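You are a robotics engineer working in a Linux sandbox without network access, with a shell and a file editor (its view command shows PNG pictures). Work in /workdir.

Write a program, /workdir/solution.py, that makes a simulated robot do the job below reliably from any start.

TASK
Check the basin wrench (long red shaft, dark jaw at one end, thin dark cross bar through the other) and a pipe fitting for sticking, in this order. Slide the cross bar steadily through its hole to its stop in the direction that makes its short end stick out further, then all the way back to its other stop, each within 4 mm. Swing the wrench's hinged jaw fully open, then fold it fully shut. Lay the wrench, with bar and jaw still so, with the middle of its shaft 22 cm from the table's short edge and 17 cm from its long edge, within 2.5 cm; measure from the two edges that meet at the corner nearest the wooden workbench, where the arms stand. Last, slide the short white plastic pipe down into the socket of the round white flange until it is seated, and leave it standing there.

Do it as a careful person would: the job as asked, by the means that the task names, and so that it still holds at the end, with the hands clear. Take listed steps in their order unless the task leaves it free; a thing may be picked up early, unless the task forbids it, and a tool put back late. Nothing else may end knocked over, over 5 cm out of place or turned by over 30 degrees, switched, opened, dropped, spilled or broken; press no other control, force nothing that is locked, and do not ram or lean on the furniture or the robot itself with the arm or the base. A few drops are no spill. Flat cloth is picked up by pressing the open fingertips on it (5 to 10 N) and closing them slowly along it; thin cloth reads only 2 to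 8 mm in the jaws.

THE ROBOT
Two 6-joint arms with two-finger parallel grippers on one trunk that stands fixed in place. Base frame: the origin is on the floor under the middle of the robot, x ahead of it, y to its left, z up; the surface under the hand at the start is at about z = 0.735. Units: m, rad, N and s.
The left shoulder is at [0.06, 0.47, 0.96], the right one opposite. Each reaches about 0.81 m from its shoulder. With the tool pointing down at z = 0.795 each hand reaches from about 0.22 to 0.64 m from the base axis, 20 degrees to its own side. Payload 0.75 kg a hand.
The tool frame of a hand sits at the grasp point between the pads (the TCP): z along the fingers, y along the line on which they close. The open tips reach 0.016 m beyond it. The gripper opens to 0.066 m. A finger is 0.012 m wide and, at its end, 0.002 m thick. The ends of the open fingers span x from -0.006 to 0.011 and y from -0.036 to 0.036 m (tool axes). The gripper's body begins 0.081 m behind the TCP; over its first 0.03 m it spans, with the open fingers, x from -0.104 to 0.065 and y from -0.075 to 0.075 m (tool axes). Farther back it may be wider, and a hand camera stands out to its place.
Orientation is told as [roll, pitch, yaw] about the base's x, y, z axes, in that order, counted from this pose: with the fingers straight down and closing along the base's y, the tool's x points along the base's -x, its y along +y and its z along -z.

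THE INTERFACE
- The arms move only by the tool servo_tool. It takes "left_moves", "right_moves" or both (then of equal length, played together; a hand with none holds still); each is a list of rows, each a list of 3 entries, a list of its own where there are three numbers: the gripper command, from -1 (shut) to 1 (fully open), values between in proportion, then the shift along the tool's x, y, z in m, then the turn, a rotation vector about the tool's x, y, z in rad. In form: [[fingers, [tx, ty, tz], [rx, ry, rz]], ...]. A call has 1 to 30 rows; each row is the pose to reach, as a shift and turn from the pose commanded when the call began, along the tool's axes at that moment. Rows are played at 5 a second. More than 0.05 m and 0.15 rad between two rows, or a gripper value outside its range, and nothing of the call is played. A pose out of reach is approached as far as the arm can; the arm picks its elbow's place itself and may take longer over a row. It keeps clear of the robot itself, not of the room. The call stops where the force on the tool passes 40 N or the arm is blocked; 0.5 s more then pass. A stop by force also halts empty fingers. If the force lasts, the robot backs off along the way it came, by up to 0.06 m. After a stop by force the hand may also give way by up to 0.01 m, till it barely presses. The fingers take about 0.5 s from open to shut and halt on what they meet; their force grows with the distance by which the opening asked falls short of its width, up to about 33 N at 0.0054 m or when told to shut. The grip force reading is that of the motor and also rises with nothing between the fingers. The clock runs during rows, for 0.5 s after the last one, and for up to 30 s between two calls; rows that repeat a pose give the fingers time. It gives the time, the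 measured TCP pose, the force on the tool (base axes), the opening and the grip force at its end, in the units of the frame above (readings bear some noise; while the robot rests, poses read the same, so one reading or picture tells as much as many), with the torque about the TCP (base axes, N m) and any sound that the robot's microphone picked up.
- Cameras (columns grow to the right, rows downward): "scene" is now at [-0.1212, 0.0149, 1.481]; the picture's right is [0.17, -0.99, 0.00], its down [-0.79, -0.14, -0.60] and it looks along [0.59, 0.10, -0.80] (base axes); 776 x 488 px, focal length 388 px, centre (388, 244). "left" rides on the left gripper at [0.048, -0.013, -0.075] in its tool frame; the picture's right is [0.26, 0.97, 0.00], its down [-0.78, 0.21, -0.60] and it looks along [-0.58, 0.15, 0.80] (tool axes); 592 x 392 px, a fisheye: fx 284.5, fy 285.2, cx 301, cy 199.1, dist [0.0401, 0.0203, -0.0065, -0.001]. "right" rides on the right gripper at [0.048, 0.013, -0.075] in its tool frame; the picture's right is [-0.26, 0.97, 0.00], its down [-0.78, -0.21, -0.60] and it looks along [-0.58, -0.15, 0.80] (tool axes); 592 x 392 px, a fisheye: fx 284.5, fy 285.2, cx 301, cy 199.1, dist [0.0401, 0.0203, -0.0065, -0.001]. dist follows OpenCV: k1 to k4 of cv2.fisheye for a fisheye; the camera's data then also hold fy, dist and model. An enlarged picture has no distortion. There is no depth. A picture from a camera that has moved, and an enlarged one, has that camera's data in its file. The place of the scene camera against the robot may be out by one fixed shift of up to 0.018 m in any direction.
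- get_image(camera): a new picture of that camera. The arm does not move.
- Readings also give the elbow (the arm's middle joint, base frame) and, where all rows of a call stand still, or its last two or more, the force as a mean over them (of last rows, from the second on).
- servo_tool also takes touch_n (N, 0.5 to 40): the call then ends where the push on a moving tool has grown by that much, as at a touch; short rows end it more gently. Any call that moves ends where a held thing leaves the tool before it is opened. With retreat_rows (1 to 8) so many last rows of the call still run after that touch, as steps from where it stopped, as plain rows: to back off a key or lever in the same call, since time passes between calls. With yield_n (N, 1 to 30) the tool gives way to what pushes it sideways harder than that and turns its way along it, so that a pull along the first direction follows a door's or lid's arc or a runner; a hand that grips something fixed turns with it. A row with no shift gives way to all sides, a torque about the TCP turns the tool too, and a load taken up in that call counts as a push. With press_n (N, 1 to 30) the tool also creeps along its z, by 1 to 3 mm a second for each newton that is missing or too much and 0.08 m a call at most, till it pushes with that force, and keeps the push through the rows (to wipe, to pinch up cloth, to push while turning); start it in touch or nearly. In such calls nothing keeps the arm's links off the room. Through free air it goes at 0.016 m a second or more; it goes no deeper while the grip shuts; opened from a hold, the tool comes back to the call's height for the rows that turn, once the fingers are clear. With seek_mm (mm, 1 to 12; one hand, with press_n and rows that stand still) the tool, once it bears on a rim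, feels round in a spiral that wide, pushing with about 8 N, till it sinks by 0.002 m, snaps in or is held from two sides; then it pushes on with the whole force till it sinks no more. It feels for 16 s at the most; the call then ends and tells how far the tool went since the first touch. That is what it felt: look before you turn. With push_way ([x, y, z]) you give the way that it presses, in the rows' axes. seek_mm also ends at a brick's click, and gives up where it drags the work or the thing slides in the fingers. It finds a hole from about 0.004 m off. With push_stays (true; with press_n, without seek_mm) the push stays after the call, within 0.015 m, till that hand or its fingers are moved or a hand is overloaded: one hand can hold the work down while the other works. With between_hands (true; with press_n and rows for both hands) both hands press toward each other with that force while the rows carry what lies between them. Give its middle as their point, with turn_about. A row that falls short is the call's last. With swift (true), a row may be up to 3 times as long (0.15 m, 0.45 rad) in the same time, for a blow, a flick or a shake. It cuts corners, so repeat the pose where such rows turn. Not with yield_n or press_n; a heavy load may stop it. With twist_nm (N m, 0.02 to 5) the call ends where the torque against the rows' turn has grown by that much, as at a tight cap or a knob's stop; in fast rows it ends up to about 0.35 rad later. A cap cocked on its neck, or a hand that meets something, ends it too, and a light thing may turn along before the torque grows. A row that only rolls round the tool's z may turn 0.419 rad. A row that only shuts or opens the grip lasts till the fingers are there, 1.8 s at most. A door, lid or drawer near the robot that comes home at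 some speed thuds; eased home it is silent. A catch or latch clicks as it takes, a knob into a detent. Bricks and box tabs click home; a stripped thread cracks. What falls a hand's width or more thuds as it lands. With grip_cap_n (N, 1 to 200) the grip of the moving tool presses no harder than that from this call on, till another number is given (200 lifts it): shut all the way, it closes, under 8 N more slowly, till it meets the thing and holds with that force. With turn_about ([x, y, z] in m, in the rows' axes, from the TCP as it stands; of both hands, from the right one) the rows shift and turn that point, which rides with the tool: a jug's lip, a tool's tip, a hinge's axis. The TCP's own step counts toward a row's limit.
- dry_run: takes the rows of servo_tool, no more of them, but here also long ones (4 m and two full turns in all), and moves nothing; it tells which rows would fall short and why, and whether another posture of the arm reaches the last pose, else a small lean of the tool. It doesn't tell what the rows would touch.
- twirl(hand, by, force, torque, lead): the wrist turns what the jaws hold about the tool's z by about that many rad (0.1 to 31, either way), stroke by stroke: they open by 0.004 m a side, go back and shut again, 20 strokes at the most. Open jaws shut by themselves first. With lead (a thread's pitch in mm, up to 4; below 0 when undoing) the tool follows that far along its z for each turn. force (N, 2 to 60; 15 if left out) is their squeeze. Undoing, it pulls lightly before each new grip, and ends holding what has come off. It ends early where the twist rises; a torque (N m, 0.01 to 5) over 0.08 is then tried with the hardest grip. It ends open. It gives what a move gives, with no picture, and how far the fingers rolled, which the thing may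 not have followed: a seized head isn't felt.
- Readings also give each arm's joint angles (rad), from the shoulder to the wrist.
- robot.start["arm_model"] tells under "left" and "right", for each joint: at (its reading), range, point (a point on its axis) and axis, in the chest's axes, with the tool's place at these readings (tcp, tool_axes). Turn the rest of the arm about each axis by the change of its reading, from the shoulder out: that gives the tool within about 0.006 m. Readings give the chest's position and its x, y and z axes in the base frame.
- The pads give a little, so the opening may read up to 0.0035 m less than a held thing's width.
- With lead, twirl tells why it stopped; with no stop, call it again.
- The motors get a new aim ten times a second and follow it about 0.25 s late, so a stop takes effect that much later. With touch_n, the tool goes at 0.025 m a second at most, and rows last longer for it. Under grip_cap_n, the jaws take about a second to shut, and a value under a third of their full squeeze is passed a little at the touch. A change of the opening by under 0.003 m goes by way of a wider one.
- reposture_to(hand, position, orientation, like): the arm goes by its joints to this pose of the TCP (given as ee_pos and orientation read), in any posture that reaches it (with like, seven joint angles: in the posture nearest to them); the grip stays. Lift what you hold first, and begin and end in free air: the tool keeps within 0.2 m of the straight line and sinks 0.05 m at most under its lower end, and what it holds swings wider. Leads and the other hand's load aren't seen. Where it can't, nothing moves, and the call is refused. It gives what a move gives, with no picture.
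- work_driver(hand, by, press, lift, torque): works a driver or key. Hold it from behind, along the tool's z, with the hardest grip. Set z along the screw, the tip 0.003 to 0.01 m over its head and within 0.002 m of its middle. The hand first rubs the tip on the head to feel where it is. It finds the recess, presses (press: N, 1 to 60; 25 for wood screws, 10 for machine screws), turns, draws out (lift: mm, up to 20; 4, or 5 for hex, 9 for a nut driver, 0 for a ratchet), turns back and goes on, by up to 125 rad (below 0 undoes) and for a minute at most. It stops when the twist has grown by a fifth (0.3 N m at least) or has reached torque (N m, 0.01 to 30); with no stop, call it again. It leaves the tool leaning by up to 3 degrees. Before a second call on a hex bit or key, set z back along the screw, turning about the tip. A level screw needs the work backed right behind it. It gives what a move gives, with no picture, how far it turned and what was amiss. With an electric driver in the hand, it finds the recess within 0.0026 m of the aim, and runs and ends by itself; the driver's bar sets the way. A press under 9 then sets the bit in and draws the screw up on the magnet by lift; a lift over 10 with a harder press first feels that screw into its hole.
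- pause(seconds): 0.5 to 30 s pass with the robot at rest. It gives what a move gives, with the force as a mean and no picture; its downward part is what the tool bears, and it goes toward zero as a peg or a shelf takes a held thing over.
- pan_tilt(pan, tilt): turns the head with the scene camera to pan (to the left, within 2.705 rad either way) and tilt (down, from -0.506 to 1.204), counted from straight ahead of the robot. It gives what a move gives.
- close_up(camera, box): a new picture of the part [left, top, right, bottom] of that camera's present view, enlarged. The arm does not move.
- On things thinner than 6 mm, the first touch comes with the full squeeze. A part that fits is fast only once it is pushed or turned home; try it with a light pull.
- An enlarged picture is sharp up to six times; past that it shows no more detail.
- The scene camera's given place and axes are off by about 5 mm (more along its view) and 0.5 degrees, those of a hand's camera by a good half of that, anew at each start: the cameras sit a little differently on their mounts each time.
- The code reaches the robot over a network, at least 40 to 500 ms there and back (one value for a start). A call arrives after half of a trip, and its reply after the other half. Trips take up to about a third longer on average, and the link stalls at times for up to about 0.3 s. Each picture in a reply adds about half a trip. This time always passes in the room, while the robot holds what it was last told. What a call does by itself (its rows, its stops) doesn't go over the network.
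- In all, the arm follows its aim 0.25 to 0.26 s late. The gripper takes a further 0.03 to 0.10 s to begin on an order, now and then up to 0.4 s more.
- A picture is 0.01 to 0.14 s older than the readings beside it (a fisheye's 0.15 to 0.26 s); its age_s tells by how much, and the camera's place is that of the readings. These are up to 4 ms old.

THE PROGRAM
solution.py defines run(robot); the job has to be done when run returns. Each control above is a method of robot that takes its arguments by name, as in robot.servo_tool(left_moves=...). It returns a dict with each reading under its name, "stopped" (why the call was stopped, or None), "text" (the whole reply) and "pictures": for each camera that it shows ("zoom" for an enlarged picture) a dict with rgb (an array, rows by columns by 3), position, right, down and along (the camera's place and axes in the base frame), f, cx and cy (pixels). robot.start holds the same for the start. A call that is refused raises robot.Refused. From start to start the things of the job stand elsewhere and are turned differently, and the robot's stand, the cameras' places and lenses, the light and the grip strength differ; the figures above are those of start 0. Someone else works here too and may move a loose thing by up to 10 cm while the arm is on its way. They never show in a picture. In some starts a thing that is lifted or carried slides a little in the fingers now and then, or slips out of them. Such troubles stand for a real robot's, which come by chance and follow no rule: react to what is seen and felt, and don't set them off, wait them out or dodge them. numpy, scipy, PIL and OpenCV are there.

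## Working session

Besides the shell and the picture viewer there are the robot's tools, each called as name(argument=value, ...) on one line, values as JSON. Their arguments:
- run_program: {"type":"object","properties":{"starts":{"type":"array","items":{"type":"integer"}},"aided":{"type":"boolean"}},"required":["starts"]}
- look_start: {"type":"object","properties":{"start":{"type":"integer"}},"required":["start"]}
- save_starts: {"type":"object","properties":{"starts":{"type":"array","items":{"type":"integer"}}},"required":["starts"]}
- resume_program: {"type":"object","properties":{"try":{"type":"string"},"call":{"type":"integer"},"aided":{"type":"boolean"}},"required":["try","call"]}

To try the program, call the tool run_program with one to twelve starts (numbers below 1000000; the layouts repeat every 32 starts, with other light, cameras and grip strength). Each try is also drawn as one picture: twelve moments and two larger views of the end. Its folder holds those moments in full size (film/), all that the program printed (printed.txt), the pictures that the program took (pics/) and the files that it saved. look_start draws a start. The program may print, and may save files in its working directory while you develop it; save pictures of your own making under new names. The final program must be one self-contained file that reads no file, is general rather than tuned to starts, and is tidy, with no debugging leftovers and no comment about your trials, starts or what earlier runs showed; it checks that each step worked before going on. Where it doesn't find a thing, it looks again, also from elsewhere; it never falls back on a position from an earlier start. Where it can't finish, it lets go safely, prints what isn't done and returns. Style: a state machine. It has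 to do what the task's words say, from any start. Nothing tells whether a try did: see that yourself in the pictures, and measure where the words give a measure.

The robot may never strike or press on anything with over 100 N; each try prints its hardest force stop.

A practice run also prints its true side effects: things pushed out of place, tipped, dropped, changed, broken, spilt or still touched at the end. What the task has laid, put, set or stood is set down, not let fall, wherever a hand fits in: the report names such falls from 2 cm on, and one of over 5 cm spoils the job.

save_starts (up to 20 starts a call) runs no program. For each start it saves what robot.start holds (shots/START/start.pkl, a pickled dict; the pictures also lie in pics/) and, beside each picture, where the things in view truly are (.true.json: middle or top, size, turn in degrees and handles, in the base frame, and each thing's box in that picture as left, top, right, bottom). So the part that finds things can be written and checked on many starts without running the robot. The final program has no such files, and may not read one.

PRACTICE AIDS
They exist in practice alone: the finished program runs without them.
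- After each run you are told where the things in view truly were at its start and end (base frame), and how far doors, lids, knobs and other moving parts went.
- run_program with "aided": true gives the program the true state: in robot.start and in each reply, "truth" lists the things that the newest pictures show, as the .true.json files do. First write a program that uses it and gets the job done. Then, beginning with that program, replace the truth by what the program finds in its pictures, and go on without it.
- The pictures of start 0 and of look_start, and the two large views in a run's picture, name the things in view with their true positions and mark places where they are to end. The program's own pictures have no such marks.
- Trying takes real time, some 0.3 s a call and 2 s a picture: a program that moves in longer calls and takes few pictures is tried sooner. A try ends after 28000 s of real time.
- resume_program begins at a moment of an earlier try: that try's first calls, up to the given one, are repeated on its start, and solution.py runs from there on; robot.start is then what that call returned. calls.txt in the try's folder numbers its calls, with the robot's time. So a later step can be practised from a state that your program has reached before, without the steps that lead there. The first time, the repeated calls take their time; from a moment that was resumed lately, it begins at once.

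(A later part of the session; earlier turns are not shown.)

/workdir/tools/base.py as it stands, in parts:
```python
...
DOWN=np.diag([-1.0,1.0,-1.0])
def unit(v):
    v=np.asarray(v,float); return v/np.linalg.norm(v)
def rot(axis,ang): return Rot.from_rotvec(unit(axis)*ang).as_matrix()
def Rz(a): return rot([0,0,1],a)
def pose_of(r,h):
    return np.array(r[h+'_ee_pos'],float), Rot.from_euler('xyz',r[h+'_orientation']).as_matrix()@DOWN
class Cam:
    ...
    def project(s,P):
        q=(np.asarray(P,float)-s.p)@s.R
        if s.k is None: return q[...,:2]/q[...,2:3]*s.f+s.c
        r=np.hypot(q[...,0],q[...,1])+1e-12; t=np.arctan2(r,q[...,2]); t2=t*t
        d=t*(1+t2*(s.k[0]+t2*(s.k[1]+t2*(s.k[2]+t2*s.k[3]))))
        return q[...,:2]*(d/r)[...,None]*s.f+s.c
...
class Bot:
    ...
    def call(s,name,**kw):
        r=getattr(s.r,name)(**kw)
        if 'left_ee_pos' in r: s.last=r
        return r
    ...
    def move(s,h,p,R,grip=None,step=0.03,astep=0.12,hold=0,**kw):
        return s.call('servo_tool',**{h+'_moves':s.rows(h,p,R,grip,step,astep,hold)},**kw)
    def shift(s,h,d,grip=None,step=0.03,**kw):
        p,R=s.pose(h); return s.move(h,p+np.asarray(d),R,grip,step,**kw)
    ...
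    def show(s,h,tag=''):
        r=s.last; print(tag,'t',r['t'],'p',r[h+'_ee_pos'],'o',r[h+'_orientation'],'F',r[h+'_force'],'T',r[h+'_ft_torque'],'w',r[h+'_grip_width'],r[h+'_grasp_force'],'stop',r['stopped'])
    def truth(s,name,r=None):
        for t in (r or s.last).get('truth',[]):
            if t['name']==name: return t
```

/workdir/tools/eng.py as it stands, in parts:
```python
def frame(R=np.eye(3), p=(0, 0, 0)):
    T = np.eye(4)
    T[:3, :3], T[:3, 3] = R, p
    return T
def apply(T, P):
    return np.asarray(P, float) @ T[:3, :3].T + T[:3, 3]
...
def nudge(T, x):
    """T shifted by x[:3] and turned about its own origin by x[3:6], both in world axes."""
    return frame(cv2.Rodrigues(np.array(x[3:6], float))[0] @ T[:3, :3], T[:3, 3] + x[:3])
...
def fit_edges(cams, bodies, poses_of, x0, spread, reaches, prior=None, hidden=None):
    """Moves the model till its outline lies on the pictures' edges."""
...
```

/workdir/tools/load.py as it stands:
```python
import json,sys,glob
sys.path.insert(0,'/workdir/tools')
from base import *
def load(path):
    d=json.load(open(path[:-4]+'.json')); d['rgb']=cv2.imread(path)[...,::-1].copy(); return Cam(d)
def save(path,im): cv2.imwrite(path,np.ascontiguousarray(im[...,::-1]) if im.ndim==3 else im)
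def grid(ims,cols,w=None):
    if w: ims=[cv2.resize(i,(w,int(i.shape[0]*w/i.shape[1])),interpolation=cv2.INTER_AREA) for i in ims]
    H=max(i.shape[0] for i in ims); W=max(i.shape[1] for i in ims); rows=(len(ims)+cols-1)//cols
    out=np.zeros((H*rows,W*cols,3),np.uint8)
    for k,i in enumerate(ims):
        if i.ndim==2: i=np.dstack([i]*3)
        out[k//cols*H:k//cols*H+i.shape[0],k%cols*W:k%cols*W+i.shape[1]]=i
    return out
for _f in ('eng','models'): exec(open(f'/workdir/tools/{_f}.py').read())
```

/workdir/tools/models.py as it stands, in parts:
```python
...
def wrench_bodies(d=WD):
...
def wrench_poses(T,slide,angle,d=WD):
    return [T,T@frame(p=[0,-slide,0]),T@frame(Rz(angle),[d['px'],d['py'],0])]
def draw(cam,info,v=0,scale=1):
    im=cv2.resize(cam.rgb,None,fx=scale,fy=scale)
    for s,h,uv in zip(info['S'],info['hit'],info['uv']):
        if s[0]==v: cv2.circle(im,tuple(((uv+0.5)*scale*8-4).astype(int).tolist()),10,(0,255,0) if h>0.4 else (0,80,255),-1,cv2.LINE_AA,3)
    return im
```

View /workdir/scratch/a.png

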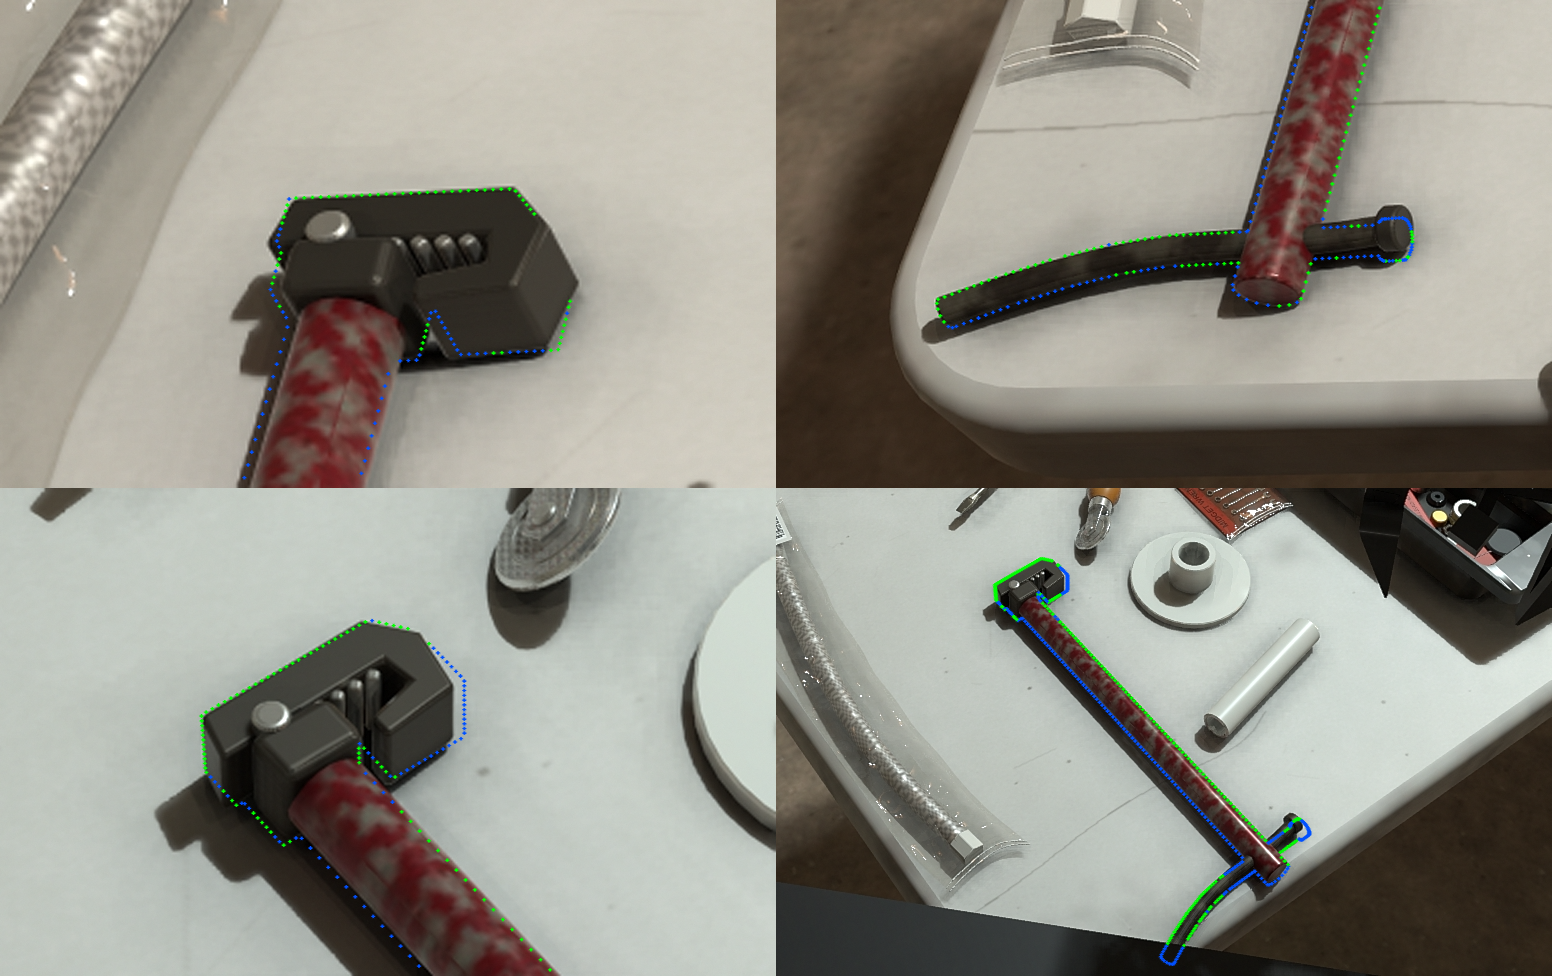

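```bash
cd /workdir; cat > scratch/e2.py <<'E'
import pickle
def run(robot):
    b=Bot(robot); log=[]
    w=b.truth('basin wrench'); C=np.array(w['centre']); yaw=np.radians(w['yaw'])
    h='left' if C[1]>0 else 'right'; o='right' if h=='left' else 'left'; sg=1 if h=='left' else -1
    b.move(o,[0.3,-sg*0.55,1.05],DOWN,step=0.045)
    def snap(tag):
        r=b.call('pause',seconds=0.5)
        z=robot.close_up(camera=h,box=[60,0,540,330])['pictures']['zoom']
        log.append(dict(tag=tag,h=h,r={k:v for k,v in r.items() if k not in('pictures','truth')},z=z,w=w)); b.show(h,tag)
    def view(dist,psi,ty,tx,off=0.0):
        R=Rz(yaw+psi)@rot([0,1,0],ty)@rot([1,0,0],tx)@DOWN
        P=C+off*np.array([np.cos(yaw),np.sin(yaw),0])
        cam=P-R@unit([-0.35,sg*0.1,0.93])*dist
        p=cam-R@np.array([0.048,-sg*0.013,-0.075])
        b.move(h,p,R,hold=1,step=0.04); snap(f'{dist} {psi} {ty} {tx} {off}')
    view(0.3,0,0,0); view(0.25,0,0,0); view(0.25,0,0.3,0);view(0.25,0,-0.3,0); view(0.25,0,0,0); view(0.25,0,0,0.3); view(0.25,0,0,-0.3)
    view(0.25,0,0,0)
    view(0.25,-0.7,0,0);view(0.25,-1.57,0,0);view(0.25,-1.57,0.3,0);view(0.22,-1.57,0,0);view(0.25,-2.3,0,0);view(0.25,-1.57,0,0);view(0.25,0,0,0);view(0.25,0.7,0,0);view(0.25,1.57,0,0)
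    view(0.25,0,0,0)
    for d in ([0.002,0,0],[0.002,0,0],[0.004,0,0],[-0.002,0,0],[-0.002,0,0],[-0.004,0,0],[0,0.002,0],[0,0.002,0],[0,0.004,0],[0,-0.002,0],[0,-0.002,0],[0,-0.004,0]):
        b.shift(h,d); snap(str(d))
    pickle.dump(dict(log=log,model=robot.start['arm_model']),open('log.pkl','wb'))
E
cat tools/base.py scratch/e2.py > solution.py
```

```text
(no output)
```

run_program(starts=[4,28,5], aided=true)

```text
start 4: the program ran to its end; ended at 105 s after 91 calls; force stops 0; side effects: none; picture: runs/008_start4/film.png
truly, at the start (base frame, m): wrench cross bar middle [0.232, 0.001, 0.744], slid to 0.008 (shut 0.0, open 0.03); wrench jaw middle [0.451, 0.168, 0.746], turned to 0.2 degrees (shut 0.0, open 60.0); basin wrench middle [0.343, 0.072, 0.745], turned 46.0 degrees; white pipe stub middle [0.368, -0.037, 0.746], turned 60.0 degrees; socket flange middle [0.447, 0.071, 0.751], turned 38.0 degrees; bagged supply tube middle [0.344, 0.286, 0.745], turned 43.0 degrees; rubber eraser block middle [0.517, -0.142, 0.747], turned 35.0 degrees; square key middle [0.544, -0.14, 0.742], turned -56.0 degrees; large roller wheel middle [0.501, 0.14, 0.747], turned to 0.7 degrees (shut 0.0, open 360.0); dark nut middle [0.552, -0.13, 0.741], turned 45.0 degrees; rubber stopper middle [0.539, -0.167, 0.746], turned 45.0 degrees; carpenter pencil middle [0.569, -0.104, 0.741], turned 27.0 degrees; brass slug middle [0.565, -0.121, 0.741], turned 45.0 degrees; steel coupler middle [0.569, -0.141, 0.744], turned 45.0 degrees; midget wrench pouch middle [0.587, 0.056, 0.738], turned 44.0 degrees; rubber washer middle [0.587, -0.12, 0.74], turned 45.0 degrees
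truly, at the end (base frame, m): wrench cross bar middle [0.232, 0.001, 0.744], slid to 0.008 (shut 0.0, open 0.03); wrench jaw middle [0.451, 0.168, 0.746], turned to 0.2 degrees (shut 0.0, open 60.0); basin wrench middle [0.343, 0.072, 0.745], turned 46.0 degrees; white pipe stub middle [0.368, -0.037, 0.746], turned 60.0 degrees; socket flange middle [0.447, 0.071, 0.751], turned 38.0 degrees; large roller wheel middle [0.501, 0.14, 0.747], turned to 0.7 degrees (shut 0.0, open 360.0); bagged supply tube middle [0.344, 0.286, 0.745], turned 43.0 degrees; midget wrench pouch middle [0.587, 0.056, 0.738], turned 44.0 degrees; rubber eraser block middle [0.517, -0.142, 0.747], turned 35.0 degrees; spline roller middle [0.59, 0.135, 0.747], turned -3.0 degrees; square key middle [0.544, -0.14, 0.742], turned -56.0 degrees; carpenter pencil middle [0.569, -0.104, 0.741], turned 27.0 degrees; brass slug middle [0.565, -0.121, 0.741], turned 45.0 degrees; rubber stopper middle [0.539, -0.167, 0.746], turned 45.0 degrees; steel coupler middle [0.569, -0.141, 0.744], turned 45.0 degrees; rubber washer middle [0.587, -0.12, 0.74], turned 45.0 degrees
truly, parts that move: wrench cross bar slides from 0 (shut) to 30 (open) mm: 8 at the start, 8 to 8 on the way, 8 at the end; wrench jaw turns from 0 (shut) to 60 (open) degrees: 0.2 at the start, 0.2 to 0.2 on the way, 0.2 at the end; large roller wheel turns from 0 (shut) to 360 (open) degrees: 0.7 at the start, 0.7 to 0.7 on the way, 0.7 at the end; left tool box latch turns from 0 (shut) to 100 (open) degrees: 84 at the start, 84 to 84 on the way, 84 at the end; small roller wheel turns from 0 (shut) to 360 (open) degrees: 0.4 at the start, 0.4 to 0.4 on the way, 0.4 at the end
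0 0 0.0 t 49.6 p [0.3279, 0.1095, 0.9034] o [0.003, -0.007, -1.494] F [7.5, -11.9, -4.2] T [-0.25, -0.31, -0.06] w 0.0661 0.0 stop None
0.25 -1.57 0 0 0.0 t 53.7 p [0.3046, 0.0942, 0.9043] o [0.005, -0.002, -0.772] F [0.4, 1.2, -5.1] T [-0.05, 0.07, 0.03] w 0.0661 0.0 stop None
0.25 0 0 0 0.0 t 59.2 p [0.3256, 0.0333, 0.9154] o [-0.023, 0.007, 0.805] F [-9.1, 16.2, -2.0] T [-0.34, -0.11, -0.01] w 0.0661 0.1 stop None
0.25 0.7 0 0 0.0 t 63.1 p [0.3514, 0.0311, 0.9032] o [0.002, -0.001, 1.496] F [-6.4, 7.4, 0.8] T [0.25, 0.0, -0.05] w 0.0661 0.1 stop None
0.25 1.57 0 0 0.0 t 67.0 p [0.3746, 0.0472, 0.9017] o [0.011, 0.002, 2.131] F [1.6, -3.0, 3.5] T [0.25, 0.02, 0.0] w 0.0661 0.0 stop None
0.25 0 0 0 0.0 t 72.0 p [0.3245, 0.0377, 0.8871] o [0.03, -0.012, 0.812] F [11.3, -18.2, -1.3] T [0.32, 0.18, 0.03] w 0.0661 0.0 stop None
[0.002, 0, 0] t 74.7 p [0.3246, 0.0376, 0.8877] o [0.028, -0.012, 0.81] F [4.1, -7.0, -3.9] T [0.02, 0.0, -0.02] w 0.0661 0.1 stop None
[0.002, 0, 0] t 77.4 p [0.3263, 0.0373, 0.8895] o [0.022, -0.01, 0.808] F [-1.9, 2.7, -5.7] T [-0.22, -0.21, 0.01] w 0.0661 0.0 stop None
[0.004, 0, 0] t 80.0 p [0.3304, 0.0374, 0.8936] o [0.018, -0.009, 0.806] F [-5.2, 7.7, -4.2] T [-0.3, -0.23, 0.0] w 0.0661 0.0 stop None
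[-0.002, 0, 0] t 82.7 p [0.3307, 0.0369, 0.8941] o [0.016, -0.007, 0.806] F [-0.5, 0.9, -2.4] T [-0.24, -0.19, -0.03] w 0.0661 0.1 stop None
[-0.002, 0, 0] t 85.4 p [0.3296, 0.0366, 0.894] o [0.016, -0.009, 0.806] F [9.0, -12.0, 0.7] T [0.17, 0.08, -0.01] w 0.0661 0.0 stop None
[-0.004, 0, 0] t 88.1 p [0.325, 0.0374, 0.8898] o [0.024, -0.011, 0.806] F [11.6, -16.1, -0.6] T [0.33, 0.2, -0.03] w 0.0661 0.0 stop None
[0, 0.002, 0] t 90.8 p [0.3238, 0.039, 0.8871] o [0.03, -0.012, 0.806] F [11.7, -18.2, -1.2] T [0.3, 0.17, -0.05] w 0.0661 0.1 stop None
[0, 0.002, 0] t 93.5 p [0.3228, 0.0407, 0.8877] o [0.03, -0.012, 0.806] F [11.1, -16.8, -0.4] T [0.3, 0.19, 0.0] w 0.0661 0.1 stop None
[0, 0.004, 0] t 96.2 p [0.3231, 0.0446, 0.8876] o [0.03, -0.012, 0.808] F [11.6, -18.8, -1.1] T [0.32, 0.17, 0.0] w 0.0661 0.0 stop None
[0, -0.002, 0] t 98.8 p [0.3231, 0.0445, 0.8883] o [0.028, -0.01, 0.808] F [0.4, -0.1, -4.5] T [-0.05, -0.06, -0.01] w 0.0661 0.1 stop None
[0, -0.002, 0] t 101.6 p [0.3244, 0.0425, 0.8914] o [0.021, -0.009, 0.808] F [-4.1, 6.7, -4.7] T [-0.26, -0.2, -0.06] w 0.0661 0.0 stop None
[0, -0.004, 0] t 104.2 p [0.3244, 0.0382, 0.8969] o [0.011, -0.007, 0.806] F [-5.1, 10.9, -3.8] T [-0.32, -0.16, -0.02] w 0.0661 0.1 stop None

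start 28: the program ran to its end; ended at 89 s after 91 calls; force stops 0; side effects: none; picture: runs/008_start28/film.png
truly, at the start (base frame, m): wrench cross bar middle [0.298, 0.47, 0.744], slid to 0.008 (shut 0.0, open 0.03); wrench jaw middle [0.571, 0.433, 0.746], turned to 0.2 degrees (shut 0.0, open 60.0); basin wrench middle [0.427, 0.442, 0.745], turned 1.0 degrees; folding table top [0.55, -0.05, 0.735], turned -90.0 degrees; white pipe stub middle [0.297, 0.299, 0.746], turned -49.0 degrees; socket flange middle [0.461, 0.283, 0.751], turned -166.0 degrees; rubber stopper middle [0.363, 0.051, 0.746], turned 0.0 degrees; rubber eraser block middle [0.365, 0.084, 0.747], turned -10.0 degrees; left tool box latch middle [0.307, -0.235, 0.924], turned to 84.0 degrees (shut 0.0, open 100.0); green cap middle [0.374, -0.069, 0.744], turned 0.0 degrees; steel coupler middle [0.402, 0.048, 0.744], turned 0.0 degrees; wooden dowel middle [0.392, -0.041, 0.741], turned -2.0 degrees; square key middle [0.386, 0.066, 0.742], turned -101.0 degrees; dark nut middle [0.398, 0.067, 0.741], turned 0.0 degrees; pocket screwdriver middle [0.433, -0.057, 0.744], turned -4.0 degrees; brass slug middle [0.414, 0.065, 0.741], turned 0.0 degrees
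truly, at the end (base frame, m): wrench cross bar middle [0.298, 0.47, 0.744], slid to 0.008 (shut 0.0, open 0.03); wrench jaw middle [0.571, 0.433, 0.746], turned to 0.2 degrees (shut 0.0, open 60.0); basin wrench middle [0.427, 0.442, 0.745], turned 1.0 degrees; folding table top [0.55, -0.05, 0.735], turned -90.0 degrees; white pipe stub middle [0.297, 0.299, 0.746], turned -49.0 degrees; socket flange middle [0.461, 0.283, 0.751], turned -166.0 degrees; right tool box latch middle [0.307, -0.531, 0.924], turned to 84.0 degrees (shut 0.0, open 100.0); bagged supply tube middle [0.546, 0.509, 0.745], turned -2.0 degrees; braided connector middle [0.427, -0.444, 0.816], turned -90.0 degrees; copper pipe middle [0.449, -0.469, 0.803], turned 4.0 degrees; oil tin cap middle [0.441, -0.59, 0.787], turned 100.0 degrees; aerator pack middle [0.436, -0.42, 0.801], turned -105.0 degrees; hand cleaner jar middle [0.485, -0.522, 0.791], turned 119.0 degrees; cutting oil tin middle [0.477, -0.584, 0.787], turned 100.0 degrees; tool box middle [0.477, -0.383, 0.834], turned -90.0 degrees; ferrule pack middle [0.467, -0.424, 0.801], turned -102.0 degrees
truly, parts that move: wrench cross bar slides from 0 (shut) to 30 (open) mm: 8 at the start, 8 to 8 on the way, 8 at the end; wrench jaw turns from 0 (shut) to 60 (open) degrees: 0.2 at the start, 0.2 to 0.2 on the way, 0.2 at the end; left tool box latch turns from 0 (shut) to 100 (open) degrees: 84 at the start, 84 to 84 on the way, 84 at the end; right tool box latch turns from 0 (shut) to 100 (open) degrees: 84 at the start, 84 to 84 on the way, 84 at the end; large roller wheel turns from 0 (shut) to 360 (open) degrees: 0.7 at the start, 0.7 to 0.7 on the way, 0.7 at the end
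0.02] w 0.0658 0.1 stop None
0.25 -2.3 0 0 0.0 t 42.2 p [0.4418, 0.4784, 0.8995] o [-0.002, -0.003, -2.286] F [-13.9, -1.3, -1.1] T [0.08, -0.44, 0.03] w 0.0658 0.0 stop None
0.25 -1.57 0 0 0.0 t 45.8 p [0.4151, 0.4819, 0.8947] o [-0.024, -0.004, -1.553] F [12.2, 0.4, -2.3] T [-0.07, 0.36, 0.01] w 0.0658 0.1 stop None
0.25 0 0 0 0.0 t 50.9 p [0.3882, 0.4325, 0.9025] o [0.003, 0.002, 0.023] F [15.6, -1.7, -1.1] T [-0.05, 0.46, -0.01] w 0.0658 0.2 stop None
0.25 0.7 0 0 0.0 t 54.3 p [0.4033, 0.4063, 0.9109] o [-0.018, -0.017, 0.717] F [-4.0, 1.8, 2.6] T [0.0, 0.42, 0.04] w 0.0658 0.1 stop None
0.25 1.57 0 0 0.0 t 58.0 p [0.44, 0.4002, 0.9026] o [0.001, -0.003, 1.581] F [-13.8, 1.8, -1.0] T [-0.1, -0.37, -0.02] w 0.0658 0.0 stop None
0.25 0 0 0 0.0 t 63.0 p [0.3883, 0.4284, 0.8953] o [0.0, 0.024, 0.019] F [15.4, -2.7, -2.4] T [0.15, 0.31, -0.01] w 0.0658 0.0 stop None
[0.002, 0, 0] t 65.2 p [0.3881, 0.4291, 0.8955] o [0.0, 0.024, 0.019] F [5.9, -1.6, -2.2] T [0.09, 0.3, 0.01] w 0.0658 0.0 stop None
[0.002, 0, 0] t 67.4 p [0.3887, 0.4295, 0.896] o [0.0, 0.023, 0.019] F [-0.9, 0.5, -4.5] T [-0.08, 0.04, 0.05] w 0.0658 0.1 stop None
[0.004, 0, 0] t 69.5 p [0.3931, 0.4293, 0.8993] o [-0.002, 0.01, 0.019] F [-9.2, 0.0, -3.8] T [-0.11, -0.25, 0.1] w 0.0658 0.2 stop None
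[-0.002, 0, 0] t 71.8 p [0.3935, 0.4291, 0.8995] o [-0.002, 0.008, 0.021] F [-3.2, -0.2, -1.3] T [-0.04, -0.01, 0.07] w 0.0658 0.0 stop None
[-0.002, 0, 0] t 73.9 p [0.3934, 0.4292, 0.8994] o [-0.002, 0.008, 0.021] F [4.5, -0.2, 1.1] T [-0.03, 0.05, 0.03] w 0.0658 0.0 stop None
[-0.004, 0, 0] t 76.1 p [0.3889, 0.43, 0.8962] o [0.0, 0.021, 0.02] F [14.3, -0.1, -0.5] T [0.0, 0.33, 0.07] w 0.0658 0.1 stop None
[0, 0.002, 0] t 78.2 p [0.3888, 0.4308, 0.8961] o [0.0, 0.021, 0.022] F [10.2, -2.7, -2.8] T [-0.02, 0.1, 0.08] w 0.0658 0.0 stop None
[0, 0.002, 0] t 80.4 p [0.388, 0.4329, 0.8954] o [0.0, 0.023, 0.021] F [11.9, -2.1, -2.0] T [0.04, 0.29, 0.06] w 0.0658 0.0 stop None
[0, 0.004, 0] t 82.6 p [0.3881, 0.4358, 0.8955] o [0.0, 0.023, 0.021] F [12.1, -2.6, -1.8] T [0.01, 0.29, 0.05] w 0.0658 0.1 stop None
[0, -0.002, 0] t 84.8 p [0.3878, 0.4359, 0.8955] o [0.0, 0.023, 0.021] F [11.1, 0.2, -2.7] T [0.03, 0.24, 0.01] w 0.0658 0.0 stop None
[0, -0.002, 0] t 87.0 p [0.3875, 0.434, 0.8959] o [0.0, 0.023, 0.021] F [9.2, 0.7, -2.7] T [0.04, 0.19, -0.03] w 0.0658 0.1 stop None
[0, -0.004, 0] t 89.1 p [0.3869, 0.43, 0.896] o [0.002, 0.021, 0.021] F [4.7, -0.3, -4.1] T [-0.04, 0.03, 0.0] w 0.0658 0.1 stop None

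start 5: the program ran to its end; ended at 105 s after 91 calls; force stops 0; side effects: none; picture: runs/008_start5/film.png
truly, at the start (base frame, m): wrench cross bar middle [0.248, -0.08, 0.744], slid to 0.008 (shut 0.0, open 0.03); wrench jaw middle [0.521, -0.117, 0.746], turned to 0.2 degrees (shut 0.0, open 60.0); basin wrench middle [0.376, -0.108, 0.745], turned 1.0 degrees; folding table top [0.45, -0.6, 0.735], turned -90.0 degrees; white pipe stub middle [0.252, -0.333, 0.746], turned -4.0 degrees; socket flange middle [0.38, -0.293, 0.751], turned -90.0 degrees; bagged supply tube middle [0.445, -0.041, 0.745], turned -2.0 degrees; large roller wheel middle [0.453, -0.256, 0.747], turned to 0.7 degrees (shut 0.0, open 360.0); midget wrench pouch middle [0.455, -0.375, 0.738], turned -1.0 degrees; amber screwdriver middle [0.399, -0.453, 0.751], turned -179.0 degrees; spline roller middle [0.512, -0.322, 0.747], turned -48.0 degrees; carpenter pencil middle [0.329, -0.475, 0.741], turned -18.0 degrees; rubber eraser block middle [0.265, -0.466, 0.747], turned -10.0 degrees; large socket middle [0.349, -0.501, 0.748], turned 0.0 degrees; brass slug middle [0.314, -0.485, 0.741], turned 0.0 degrees; dark nut middle [0.298, -0.483, 0.741], turned 0.0 degrees
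truly, at the end (base frame, m): wrench cross bar middle [0.248, -0.08, 0.744], slid to 0.008 (shut 0.0, open 0.03); wrench jaw middle [0.521, -0.117, 0.746], turned to 0.2 degrees (shut 0.0, open 60.0); basin wrench middle [0.376, -0.108, 0.745], turned 1.0 degrees; folding table top [0.45, -0.6, 0.735], turned -90.0 degrees; white pipe stub middle [0.252, -0.333, 0.746], turned -4.0 degrees; socket flange middle [0.38, -0.293, 0.751], turned -90.0 degrees; bagged supply tube middle [0.445, -0.041, 0.745], turned -2.0 degrees; large roller wheel middle [0.453, -0.256, 0.747], turned to 0.7 degrees (shut 0.0, open 360.0); spline roller middle [0.512, -0.322, 0.747], turned -48.0 degrees; midget wrench pouch middle [0.455, -0.375, 0.738], turned -1.0 degrees; brad box middle [0.652, -0.153, 0.746], turned 63.0 degrees; torpedo level middle [0.623, -0.292, 0.747], turned 91.0 degrees; large screwdriver middle [0.563, -0.29, 0.748], turned 108.0 degrees; solder spool middle [0.686, -0.226, 0.756], turned -40.0 degrees; amber screwdriver middle [0.399, -0.453, 0.751], turned -179.0 degrees; small roller wheel middle [0.571, -0.387, 0.747], turned to 0.4 degrees (shut 0.0, open 360.0)
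truly, parts that move: wrench cross bar slides from 0 (shut) to 30 (open) mm: 8 at the start, 8 to 8 on the way, 8 at the end; wrench jaw turns from 0 (shut) to 60 (open) degrees: 0.2 at the start, 0.2 to 0.2 on the way, 0.2 at the end; large roller wheel turns from 0 (shut) to 360 (open) degrees: 0.7 at the start, 0.7 to 0.7 on the way, 0.7 at the end; small roller wheel turns from 0 (shut) to 360 (open) degrees: 0.4 at the start, 0.4 to 0.4 on the way, 0.4 at the end
084, -0.0854, 0.9009] o [0.0, 0.0, -2.225] F [-10.5, -11.0, -1.1] T [0.08, -0.21, 0.09] w 0.0661 0.1 stop None
0.25 -1.57 0 0 0.0 t 52.9 p [0.3899, -0.069, 0.9011] o [-0.002, 0.002, -1.564] F [-7.8, -10.0, -0.5] T [0.23, -0.33, -0.04] w 0.0661 0.2 stop None
0.25 0 0 0 0.0 t 58.4 p [0.3356, -0.0976, 0.8917] o [-0.021, 0.017, 0.014] F [11.2, 14.5, -1.0] T [-0.31, 0.34, -0.07] w 0.0661 0.0 stop None
0.25 0.7 0 0 0.0 t 62.4 p [0.3375, -0.1238, 0.903] o [-0.003, 0.0, 0.728] F [9.4, 12.5, -2.6] T [-0.16, 0.13, -0.06] w 0.0661 0.0 stop None
0.25 1.57 0 0 0.0 t 66.7 p [0.3631, -0.147, 0.9035] o [0.002, -0.005, 1.586] F [10.4, 11.8, -1.2] T [-0.25, 0.35, -0.08] w 0.0661 0.0 stop None
0.25 0 0 0 0.0 t 72.2 p [0.339, -0.0989, 0.9147] o [0.014, -0.019, 0.019] F [-6.3, -9.1, 0.8] T [-0.05, 0.03, 0.0] w 0.0661 0.1 stop None
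[0.002, 0, 0] t 74.8 p [0.3392, -0.0983, 0.915] o [0.016, -0.019, 0.019] F [-8.4, -11.5, -0.1] T [0.0, -0.03, -0.01] w 0.0661 0.0 stop None
[0.002, 0, 0] t 77.5 p [0.3411, -0.0977, 0.9152] o [0.018, -0.021, 0.018] F [-10.5, -12.4, -2.2] T [0.32, -0.25, -0.06] w 0.0661 0.1 stop None
[0.004, 0, 0] t 80.2 p [0.3446, -0.0978, 0.9152] o [0.017, -0.021, 0.019] F [-9.4, -12.1, -1.6] T [0.33, -0.29, -0.03] w 0.0661 0.0 stop None
[-0.002, 0, 0] t 82.9 p [0.3448, -0.0976, 0.9152] o [0.017, -0.021, 0.018] F [-3.7, -4.0, 1.9] T [0.1, -0.1, 0.05] w 0.0661 0.1 stop None
[-0.002, 0, 0] t 85.7 p [0.3441, -0.0973, 0.9149] o [0.016, -0.019, 0.019] F [3.0, 3.6, 2.7] T [-0.1, 0.06, 0.05] w 0.0661 0.1 stop None
[-0.004, 0, 0] t 88.4 p [0.3402, -0.0981, 0.9113] o [0.009, -0.014, 0.019] F [6.5, 6.2, 4.3] T [-0.32, 0.24, 0.01] w 0.0661 0.1 stop None
[0, 0.002, 0] t 91.1 p [0.3389, -0.0971, 0.9111] o [0.009, -0.014, 0.019] F [-0.5, -1.3, -0.2] T [0.02, 0.05, 0.04] w 0.0661 0.2 stop None
[0, 0.002, 0] t 93.8 p [0.3385, -0.0953, 0.9124] o [0.012, -0.018, 0.019] F [-6.9, -10.0, -2.0] T [0.24, -0.19, 0.02] w 0.0661 0.1 stop None
[0, 0.004, 0] t 96.5 p [0.3386, -0.0914, 0.915] o [0.016, -0.021, 0.019] F [-10.3, -13.9, -2.4] T [0.34, -0.22, 0.01] w 0.0661 0.0 stop None
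[0, -0.002, 0] t 99.1 p [0.3386, -0.0912, 0.9149] o [0.016, -0.021, 0.021] F [-1.2, -3.0, 0.9] T [0.07, -0.03, 0.03] w 0.0661 0.0 stop None
[0, -0.002, 0] t 101.8 p [0.3379, -0.0928, 0.9131] o [0.012, -0.016, 0.019] F [4.0, 6.7, 3.9] T [-0.26, 0.22, 0.01] w 0.0661 0.0 stop None
[0, -0.004, 0] t 104.5 p [0.3375, -0.0966, 0.9086] o [0.005, -0.011, 0.019] F [6.2, 9.8, 1.3] T [-0.34, 0.26, -0.05] w 0.0661 0.0 stop None
```

```bash
cd /workdir; ls runs/008_start4 | head; cat >> tools/models.py <<'E'
def rectify(cam, plane, half, res):
    """The picture as seen straight from above on the xy plane of the frame, and where it is valid."""
    xs=np.arange(-half[0],half[0]+res/2,res); ys=np.arange(-half[1],half[1]+res/2,res)
    X,Y=np.meshgrid(xs,ys); P=apply(plane,np.dstack([X,Y,0*X]))
    uv=cam.project(P).astype(np.float32); H,W=cam.rgb.shape[:2]
    ok=((P-cam.p)@cam.R[:,2]>0.02)&(uv>1).all(2)&(uv<[W-2,H-2]).all(2)
    px=res*cam.f[0]/np.linalg.norm(plane[:3,3]-cam.p)
    src=cv2.GaussianBlur(cam.rgb,(0,0),max(0.3,0.35*px))
    return cv2.remap(src,uv[...,0],uv[...,1],cv2.INTER_LINEAR).astype(np.float32),ok,np.dstack([X,Y])
def coarse_wrench(cam,plane,half,yaws,scales,slide=0.008,angle=0):
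    res=0.0025
    im,ok,XY=rectify(cam,plane,half,res)
    L=np.log(im+6); lum=L.mean(2); top=np.percentile(lum[ok],85); white=ok&(lum>top-0.2)
    red=L[...,0]-L[...,1]; red=np.clip((red-np.median(red[white])-0.1)/0.35,0,1)*ok
    dark=np.clip((top-lum-0.4)/0.7,0,1)*ok
    B=wrench_bodies(); best=[]
    for s in scales:
        for yaw in yaws:
            n=int(0.185*s/res); m=np.zeros((2,2*n+1,2*n+1),np.uint8)
            for parts,T in zip(B,wrench_poses(frame(Rz(yaw)),slide,angle)):
                for V,kind,_,_ in parts:
                    cv2.fillConvexPoly(m[kind],cv2.convexHull(((apply(T,V)[:,:2]*s/res+n)*16).astype(np.int32)),255,cv2.LINE_AA,4)
            m=m.astype(np.float32)/255; sc=0
            for t,f in ((m[0],red),(m[1],dark)):
                k=cv2.GaussianBlur(t,(0,0),1.0)-cv2.GaussianBlur(m.sum(0) if f is dark else t,(0,0),5)*(cv2.dilate(t,np.ones((15,15)))>0)
                sc=sc+cv2.filter2D(f.astype(np.float32),-1,k/(k*t).sum(),borderType=cv2.BORDER_CONSTANT)
            i=np.unravel_index(sc.argmax(),sc.shape); best.append((sc[i]/2,s,yaw,XY[i]))
    sc,s,yaw,xy=max(best,key=lambda b:b[0])
    T=plane@frame(Rz(yaw),[*xy,0]); T[:3,3]=cam.p+(T[:3,3]-cam.p)/s
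    return T,sc
E
cat > scratch/f2.py <<'E'
import sys,pickle,time; sys.path.insert(0,'/workdir/tools')
from load import *
np.set_printoptions(suppress=True,linewidth=200)
B=wrench_bodies()
for run in sys.argv[1:]:
    D=pickle.load(open(f'runs/{run}/log.pkl','rb')); ims=[]; out=[]
    for e in D['log']:
        c=Cam(e['z']); w=e['w']; T0=frame(Rz(np.radians(w['yaw'])),w['centre'])
        T,sc=coarse_wrench(c,T0,(0.22,0.14),np.radians(np.arange(-18,19,3)),[0.85,0.92,1,1.08,1.16])
        x,info=fit_edges([c],B,lambda x:[wrench_poses(nudge(T,x),0.008,0)],np.zeros(6),[.02,.02,.02,.15,.15,.1],[0.012,0.008,0.005,0.003,0.002])
        Tw=nudge(T,x); E=T0@inv(Tw); p,R=pose_of(e['r'],e['h']); Tt=E@frame(R,p)
        print(f"{e['tag']:22s} sc{sc:.2f} hit{info['hit'].mean():.2f} dp",np.round((Tt[:3,3]-p)*1000,1),'dr',np.round(np.degrees(Rot.from_matrix(E[:3,:3]).as_rotvec()),1),'tool',np.round(np.degrees(R.T@Rot.from_matrix(E[:3,:3]).as_rotvec()),1),'sd',np.round(np.degrees(info['sd'][3:]),1))
        ims.append(draw(c,info)); out.append(Tw)
    save(f'scratch/{run}.png',grid(ims[:18],6,296)); pickle.dump(out,open(f'scratch/{run}_fit.pkl','wb'))
E
time python3 scratch/f2.py 008_start4 008_start28
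```

```text
calls.txt
film
film.png
log.pkl
pics
printed.txt
solution.py
0.3 0 0 0 0.0          sc0.16 hit0.56 dp [-19.1  16.2  57.3] dr [-3.   1.5  0.8] tool [ 1.   3.1 -0.8] sd [1.9 1.5 0.1]
0.25 0 0 0 0.0         sc0.17 hit0.56 dp [-5.5 26.7 46.6] dr [-6.4  3.5  1.5] tool [ 1.9  7.1 -1.5] sd [1.  0.7 0.1]
0.25 0 0.3 0 0.0       sc0.27 hit0.63 dp [-1.8 14.4 17. ] dr [-7.5  4.6  0.5] tool [1.8 8.6 0.4] sd [0.6 0.7 0.1]
0.25 0 -0.3 0 0.0      sc0.21 hit0.20 dp [-87.5 142.1  16.9] dr [-15.8  -9.8  -2.5] tool [17.9  4.7 -2.9] sd [0.9 1.8 0.2]
0.25 0 0 0 0.0         sc0.16 hit0.58 dp [-20.6  19.4  24.7] dr [-6.  -0.8  1.4] tool [ 4.7  3.8 -1.3] sd [0.8 1.1 0.1]
0.25 0 0 0.3 0.0       sc0.20 hit0.61 dp [25.6 10.9 15.2] dr [-1.6 12.8  0.7] tool [-8.  10.   1.4] sd [1.3 1.  0.2]
0.25 0 0 -0.3 0.0      sc0.16 hit0.50 dp [-1.  20.1  8. ] dr [-4.3  5.2  1.9] tool [-0.7  5.9 -3.7] sd [0.4 0.8 0.1]
0.25 0 0 0 0.0         sc0.16 hit0.58 dp [ 2.4 35.9 40.4] dr [-8.3  5.9  1.5] tool [ 1.6 10.  -1.8] sd [0.8 0.7 0.1]
0.25 -0.7 0 0 0.0      sc0.14 hit0.56 dp [-10.3  20.5  10.7] dr [-5.6  4.   1. ] tool [ 5.1  4.6 -0.8] sd [0.5 0.7 0.1]
0.25 -1.57 0 0 0.0     sc0.16 hit0.22 dp [30.8 14.1  5.4] dr [11.4  1.6  3.3] tool [-7.   9.1 -3.3] sd [1.3 1.3 0.4]
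0.25 -1.57 0.3 0 0.0   sc0.19 hit0.26 dp [  8.2  53.4 -51.4] dr [-5.7 -8.9  2. ] tool [ -1.5 -10.4  -2.5] sd [0.9 1.3 0.2]
0.22 -1.57 0 0 0.0     sc0.13 hit0.14 dp [-257.6  -22.4   54.3] dr [ 4.9  7.  -8.3] tool [1.1 8.4 8.3] sd [0.8 1.  0.4]
0.25 -2.3 0 0 0.0      sc0.14 hit0.51 dp [-38.   12.1  16.6] dr [-1.9 -3.9  5.6] tool [-3.8 -2.2 -5.6] sd [0.4 0.8 0.3]
0.25 -1.57 0 0 0.0     sc0.15 hit0.27 dp [ 31.8  -9.1 -11.4] dr [16.2  0.8  7. ] tool [-11.1  11.9  -6.9] sd [0.9 1.5 0.5]
0.25 0 0 0 0.0         sc0.16 hit0.58 dp [-34.1  30.4  25. ] dr [-8.3 -3.6  1. ] tool [ 8.3  3.5 -1. ] sd [1.  1.3 0.1]
0.25 0.7 0 0 0.0       sc0.16 hit0.56 dp [-17.4 -31.7  31. ] dr [ 7.6 -0.7 -1.6] tool [ 0.2 -7.6  1.6] sd [1.5 1.5 0.2]
0.25 1.57 0 0 0.0      sc0.22 hit0.63 dp [-10.4  -4.9  24. ] dr [-0.7  0.7 -0. ] tool [-1.   0.2  0. ] sd [1.2 0.6 0.3]
0.25 0 0 0 0.0         sc0.16 hit0.55 dp [-5.  25.3 44.8] dr [-6.7  3.2  1.7] tool [ 2.3  7.1 -1.5] sd [0.8 0.6 0.1]
[0.002, 0, 0]          sc0.16 hit0.57 dp [-29.3  22.9  21.7] dr [-7.4 -3.5  1.4] tool [ 7.6  3.  -1.4] sd [0.7 0.9 0.1]
[0.002, 0, 0]          sc0.16 hit0.57 dp [ 2.3 34.7 38.6] dr [-9.4  5.4  1.7] tool [ 2.6 10.5 -1.5] sd [0.7 0.5 0.1]
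[0.004, 0, 0]          sc0.17 hit0.57 dp [-26.   21.4  24.7] dr [-6.6 -2.2  1.3] tool [ 6.1  3.2 -1.3] sd [0.8 1.1 0.1]
[-0.002, 0, 0]         sc0.17 hit0.57 dp [-27.2  21.8  24.3] dr [-6.7 -2.6  1.3] tool [ 6.5  3.1 -1.3] sd [0.8 1.1 0.1]
[-0.002, 0, 0]         sc0.16 hit0.57 dp [-28.4  23.4  24. ] dr [-7.2 -3.   1.3] tool [ 7.2  3.2 -1.3] sd [0.8 1.1 0.1]
[-0.004, 0, 0]         sc0.15 hit0.54 dp [-4.5 24.8 45.3] dr [-6.3  3.3  1.7] tool [ 2.   6.9 -1.6] sd [0.9 0.6 0.1]
[0, 0.002, 0]          sc0.16 hit0.54 dp [-5.7 25.7 45. ] dr [-6.7  3.   1.7] tool [ 2.5  6.9 -1.6] sd [0.8 0.6 0.1]
[0, 0.002, 0]          sc0.15 hit0.54 dp [-40.4  21.5  24.5] dr [-6.8 -7.2  1.6] tool [ 9.9 -0.1 -1.7] sd [1.2 1.4 0.1]
[0, 0.004, 0]          sc0.16 hit0.56 dp [-23.1  17.4  22.5] dr [-5.4 -1.5  1.6] tool [ 4.8  3.  -1.6] sd [0.8 1.  0.1]
[0, -0.002, 0]         sc0.16 hit0.53 dp [-28.7  10.7  27.7] dr [-3.  -3.3  1.6] tool [ 4.5 -0.  -1.7] sd [1.  1.2 0.1]
[0, -0.002, 0]         sc0.15 hit0.53 dp [-5.9 27.5 44.6] dr [-6.8  3.   1.7] tool [ 2.5  7.1 -1.6] sd [0.8 0.6 0.1]
[0, -0.004, 0]         sc0.16 hit0.56 dp [-23.8  19.5  24.3] dr [-5.7 -1.3  1.4] tool [ 4.9  3.2 -1.4] sd [0.8 1.1 0.1]
0.3 0 0 0 0.0          sc0.35 hit0.63 dp [ 16.3 -13.9  16.9] dr [  7.1   0.7 -11.5] tool [-7.1  0.6 11.5] sd [1.4 0.5 0.1]
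0.25 0 0 0 0.0         sc0.34 hit0.58 dp [ 6.2 16.2 11.7] dr [ -2.1  -1.8 -12.1] tool [ 2.2 -1.7 12.1] sd [0.8 0.3 0.1]
0.25 0 0.3 0 0.0       sc0.32 hit0.59 dp [-1.  15.1  2.8] dr [ -3.2  -3.4 -11.2] tool [-0.2 -3.4 11.7] sd [0.4 0.4 0.1]
0.25 0 -0.3 0 0.0      sc0.34 hit0.54 dp [-1.8 -8.1 14.7] dr [  6.4  -2.5 -12.7] tool [-2.6 -2.7 14. ] sd [0.9 0.2 0.1]
0.25 0 0 0 0.0         sc0.35 hit0.58 dp [ 6.9 11.4 13.4] dr [ -0.4  -1.5 -12.1] tool [ 0.7 -1.5 12.1] sd [0.9 0.3 0.1]
0.25 0 0 0.3 0.0       sc0.27 hit0.64 dp [ 19.8 -22.7  10.1] dr [  5.2   3.6 -10.7] tool [-5.3  0.2 11.2] sd [0.9 0.4 0.2]
0.25 0 0 -0.3 0.0      sc0.26 hit0.39 dp [ -6.7 -15.3 -62.3] dr [  9.7 -17.5  -8.3] tool [ -9.5 -14.4  13.2] sd [1.5 0.4 0.3]
0.25 0 0 0 0.0         sc0.34 hit0.58 dp [ 5.3 14.9 11.6] dr [ -2.   -1.9 -12.3] tool [ 1.7 -1.9 12.3] sd [0.9 0.3 0.1]
0.25 -0.7 0 0 0.0      sc0.21 hit0.48 dp [ 1.3 22.1  4.9] dr [ -2.4  -3.4 -12.6] tool [-0.3 -4.1 12.6] sd [0.9 0.5 0.1]
0.25 -1.57 0 0 0.0     sc0.09 hit0.21 dp [ 19.  -19.   54.1] dr [ -1.5  -6.2 -17.3] tool [-6.  -2.1 17.3] sd [0.8 1.1 0.2]
0.25 -1.57 0.3 0 0.0   sc0.12 hit0.15 dp [ 77.  200.1  20.7] dr [-12.2  -6.8  -7.2] tool [ -8.5 -12.3   4.9] sd [1.1 1.4 0.9]
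0.22 -1.57 0 0 0.0     sc0.09 hit0.51 dp [-10.2   5.    2.2] dr [  3.5  -6.7 -11.5] tool [-6.8  3.3 11.5] sd [0.6 0.3 0.1]
0.25 -2.3 0 0 0.0      sc0.16 hit0.20 dp [-51.   91.4  -7.5] dr [ 2.5 -9.1  4.2] tool [-5.3  7.8 -4.2] sd [2.  1.1 1.2]
0.25 -1.57 0 0 0.0     sc0.09 hit0.13 dp [-28.6 -91.4  25.6] dr [13.9 -8.2  0.5] tool [-8.4 13.8 -0.8] sd [2.8 1.8 0.3]
0.25 0 0 0 0.0         sc0.34 hit0.57 dp [ 5.8 18.2 11.3] dr [ -2.7  -1.9 -12.2] tool [ 2.7 -1.9 12.2] sd [0.9 0.3 0.1]
0.25 0.7 0 0 0.0       sc0.35 hit0.64 dp [11.1 20.3 14.5] dr [ -5.   -1.3 -11. ] tool [ 4.8  2.5 10.8] sd [0.8 0.4 0.1]
0.25 1.57 0 0 0.0      sc0.27 hit0.68 dp [-2.8  4.5  8.3] dr [ -1.   -4.5 -11.5] tool [ 4.5  1.  11.5] sd [0.8 0.7 0.3]
0.25 0 0 0 0.0         sc0.34 hit0.58 dp [ 5.6 15.  11.5] dr [ -2.1  -1.8 -12.2] tool [ 1.8 -1.8 12.3] sd [0.9 0.3 0.1]
[0.002, 0, 0]          sc0.35 hit0.58 dp [ 5.5 15.6 11.3] dr [ -2.2  -1.9 -12.2] tool [ 1.9 -1.8 12.3] sd [0.9 0.3 0.1]
[0.002, 0, 0]          sc0.34 hit0.58 dp [ 5.1 14.6 11.2] dr [ -1.8  -1.9 -12.3] tool [ 1.6 -1.9 12.3] sd [0.9 0.3 0.1]
[0.004, 0, 0]          sc0.34 hit0.57 dp [ 5.3 13.9 10.7] dr [ -1.4  -1.9 -12.2] tool [ 1.4 -1.9 12.2] sd [0.8 0.3 0.1]
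[-0.002, 0, 0]         sc0.34 hit0.58 dp [ 4.6 13.  10.4] dr [ -1.1  -2.1 -12.2] tool [ 1.1 -2.1 12.2] sd [0.8 0.3 0.1]
[-0.002, 0, 0]         sc0.34 hit0.57 dp [ 5.3 14.7 10.9] dr [ -1.7  -1.9 -12.2] tool [ 1.7 -1.9 12.2] sd [0.8 0.3 0.1]
[-0.004, 0, 0]         sc0.34 hit0.58 dp [ 5.1 13.1 11. ] dr [ -1.3  -2.  -12.2] tool [ 1.1 -2.  12.3] sd [0.8 0.3 0.1]
[0, 0.002, 0]          sc0.34 hit0.59 dp [ 4.3 11.8 10.6] dr [ -0.8  -2.1 -12.3] tool [ 0.6 -2.1 12.3] sd [0.8 0.3 0.1]
[0, 0.002, 0]          sc0.34 hit0.58 dp [ 5.3 15.9 11.4] dr [ -2.2  -1.9 -12.3] tool [ 2.  -1.8 12.3] sd [0.8 0.3 0.1]
[0, 0.004, 0]          sc0.34 hit0.58 dp [ 4.8 16.  10.5] dr [ -2.1  -2.  -12.3] tool [ 1.8 -2.  12.4] sd [0.8 0.3 0.1]
[0, -0.002, 0]         sc0.34 hit0.58 dp [ 4.7 14.1 10.3] dr [ -1.4  -2.  -12.3] tool [ 1.2 -2.  12.4] sd [0.8 0.3 0.1]
[0, -0.002, 0]         sc0.34 hit0.58 dp [ 4.9 15.2 10.9] dr [ -1.9  -2.  -12.3] tool [ 1.7 -2.  12.3] sd [0.9 0.3 0.1]
[0, -0.004, 0]         sc0.33 hit0.58 dp [ 5.5 15.1 11.6] dr [ -2.1  -1.9 -12.2] tool [ 1.8 -1.8 12.3] sd [0.9 0.3 0.1]
real	1m21.935s
user	1m21.632s
sys	0m0.520s
```

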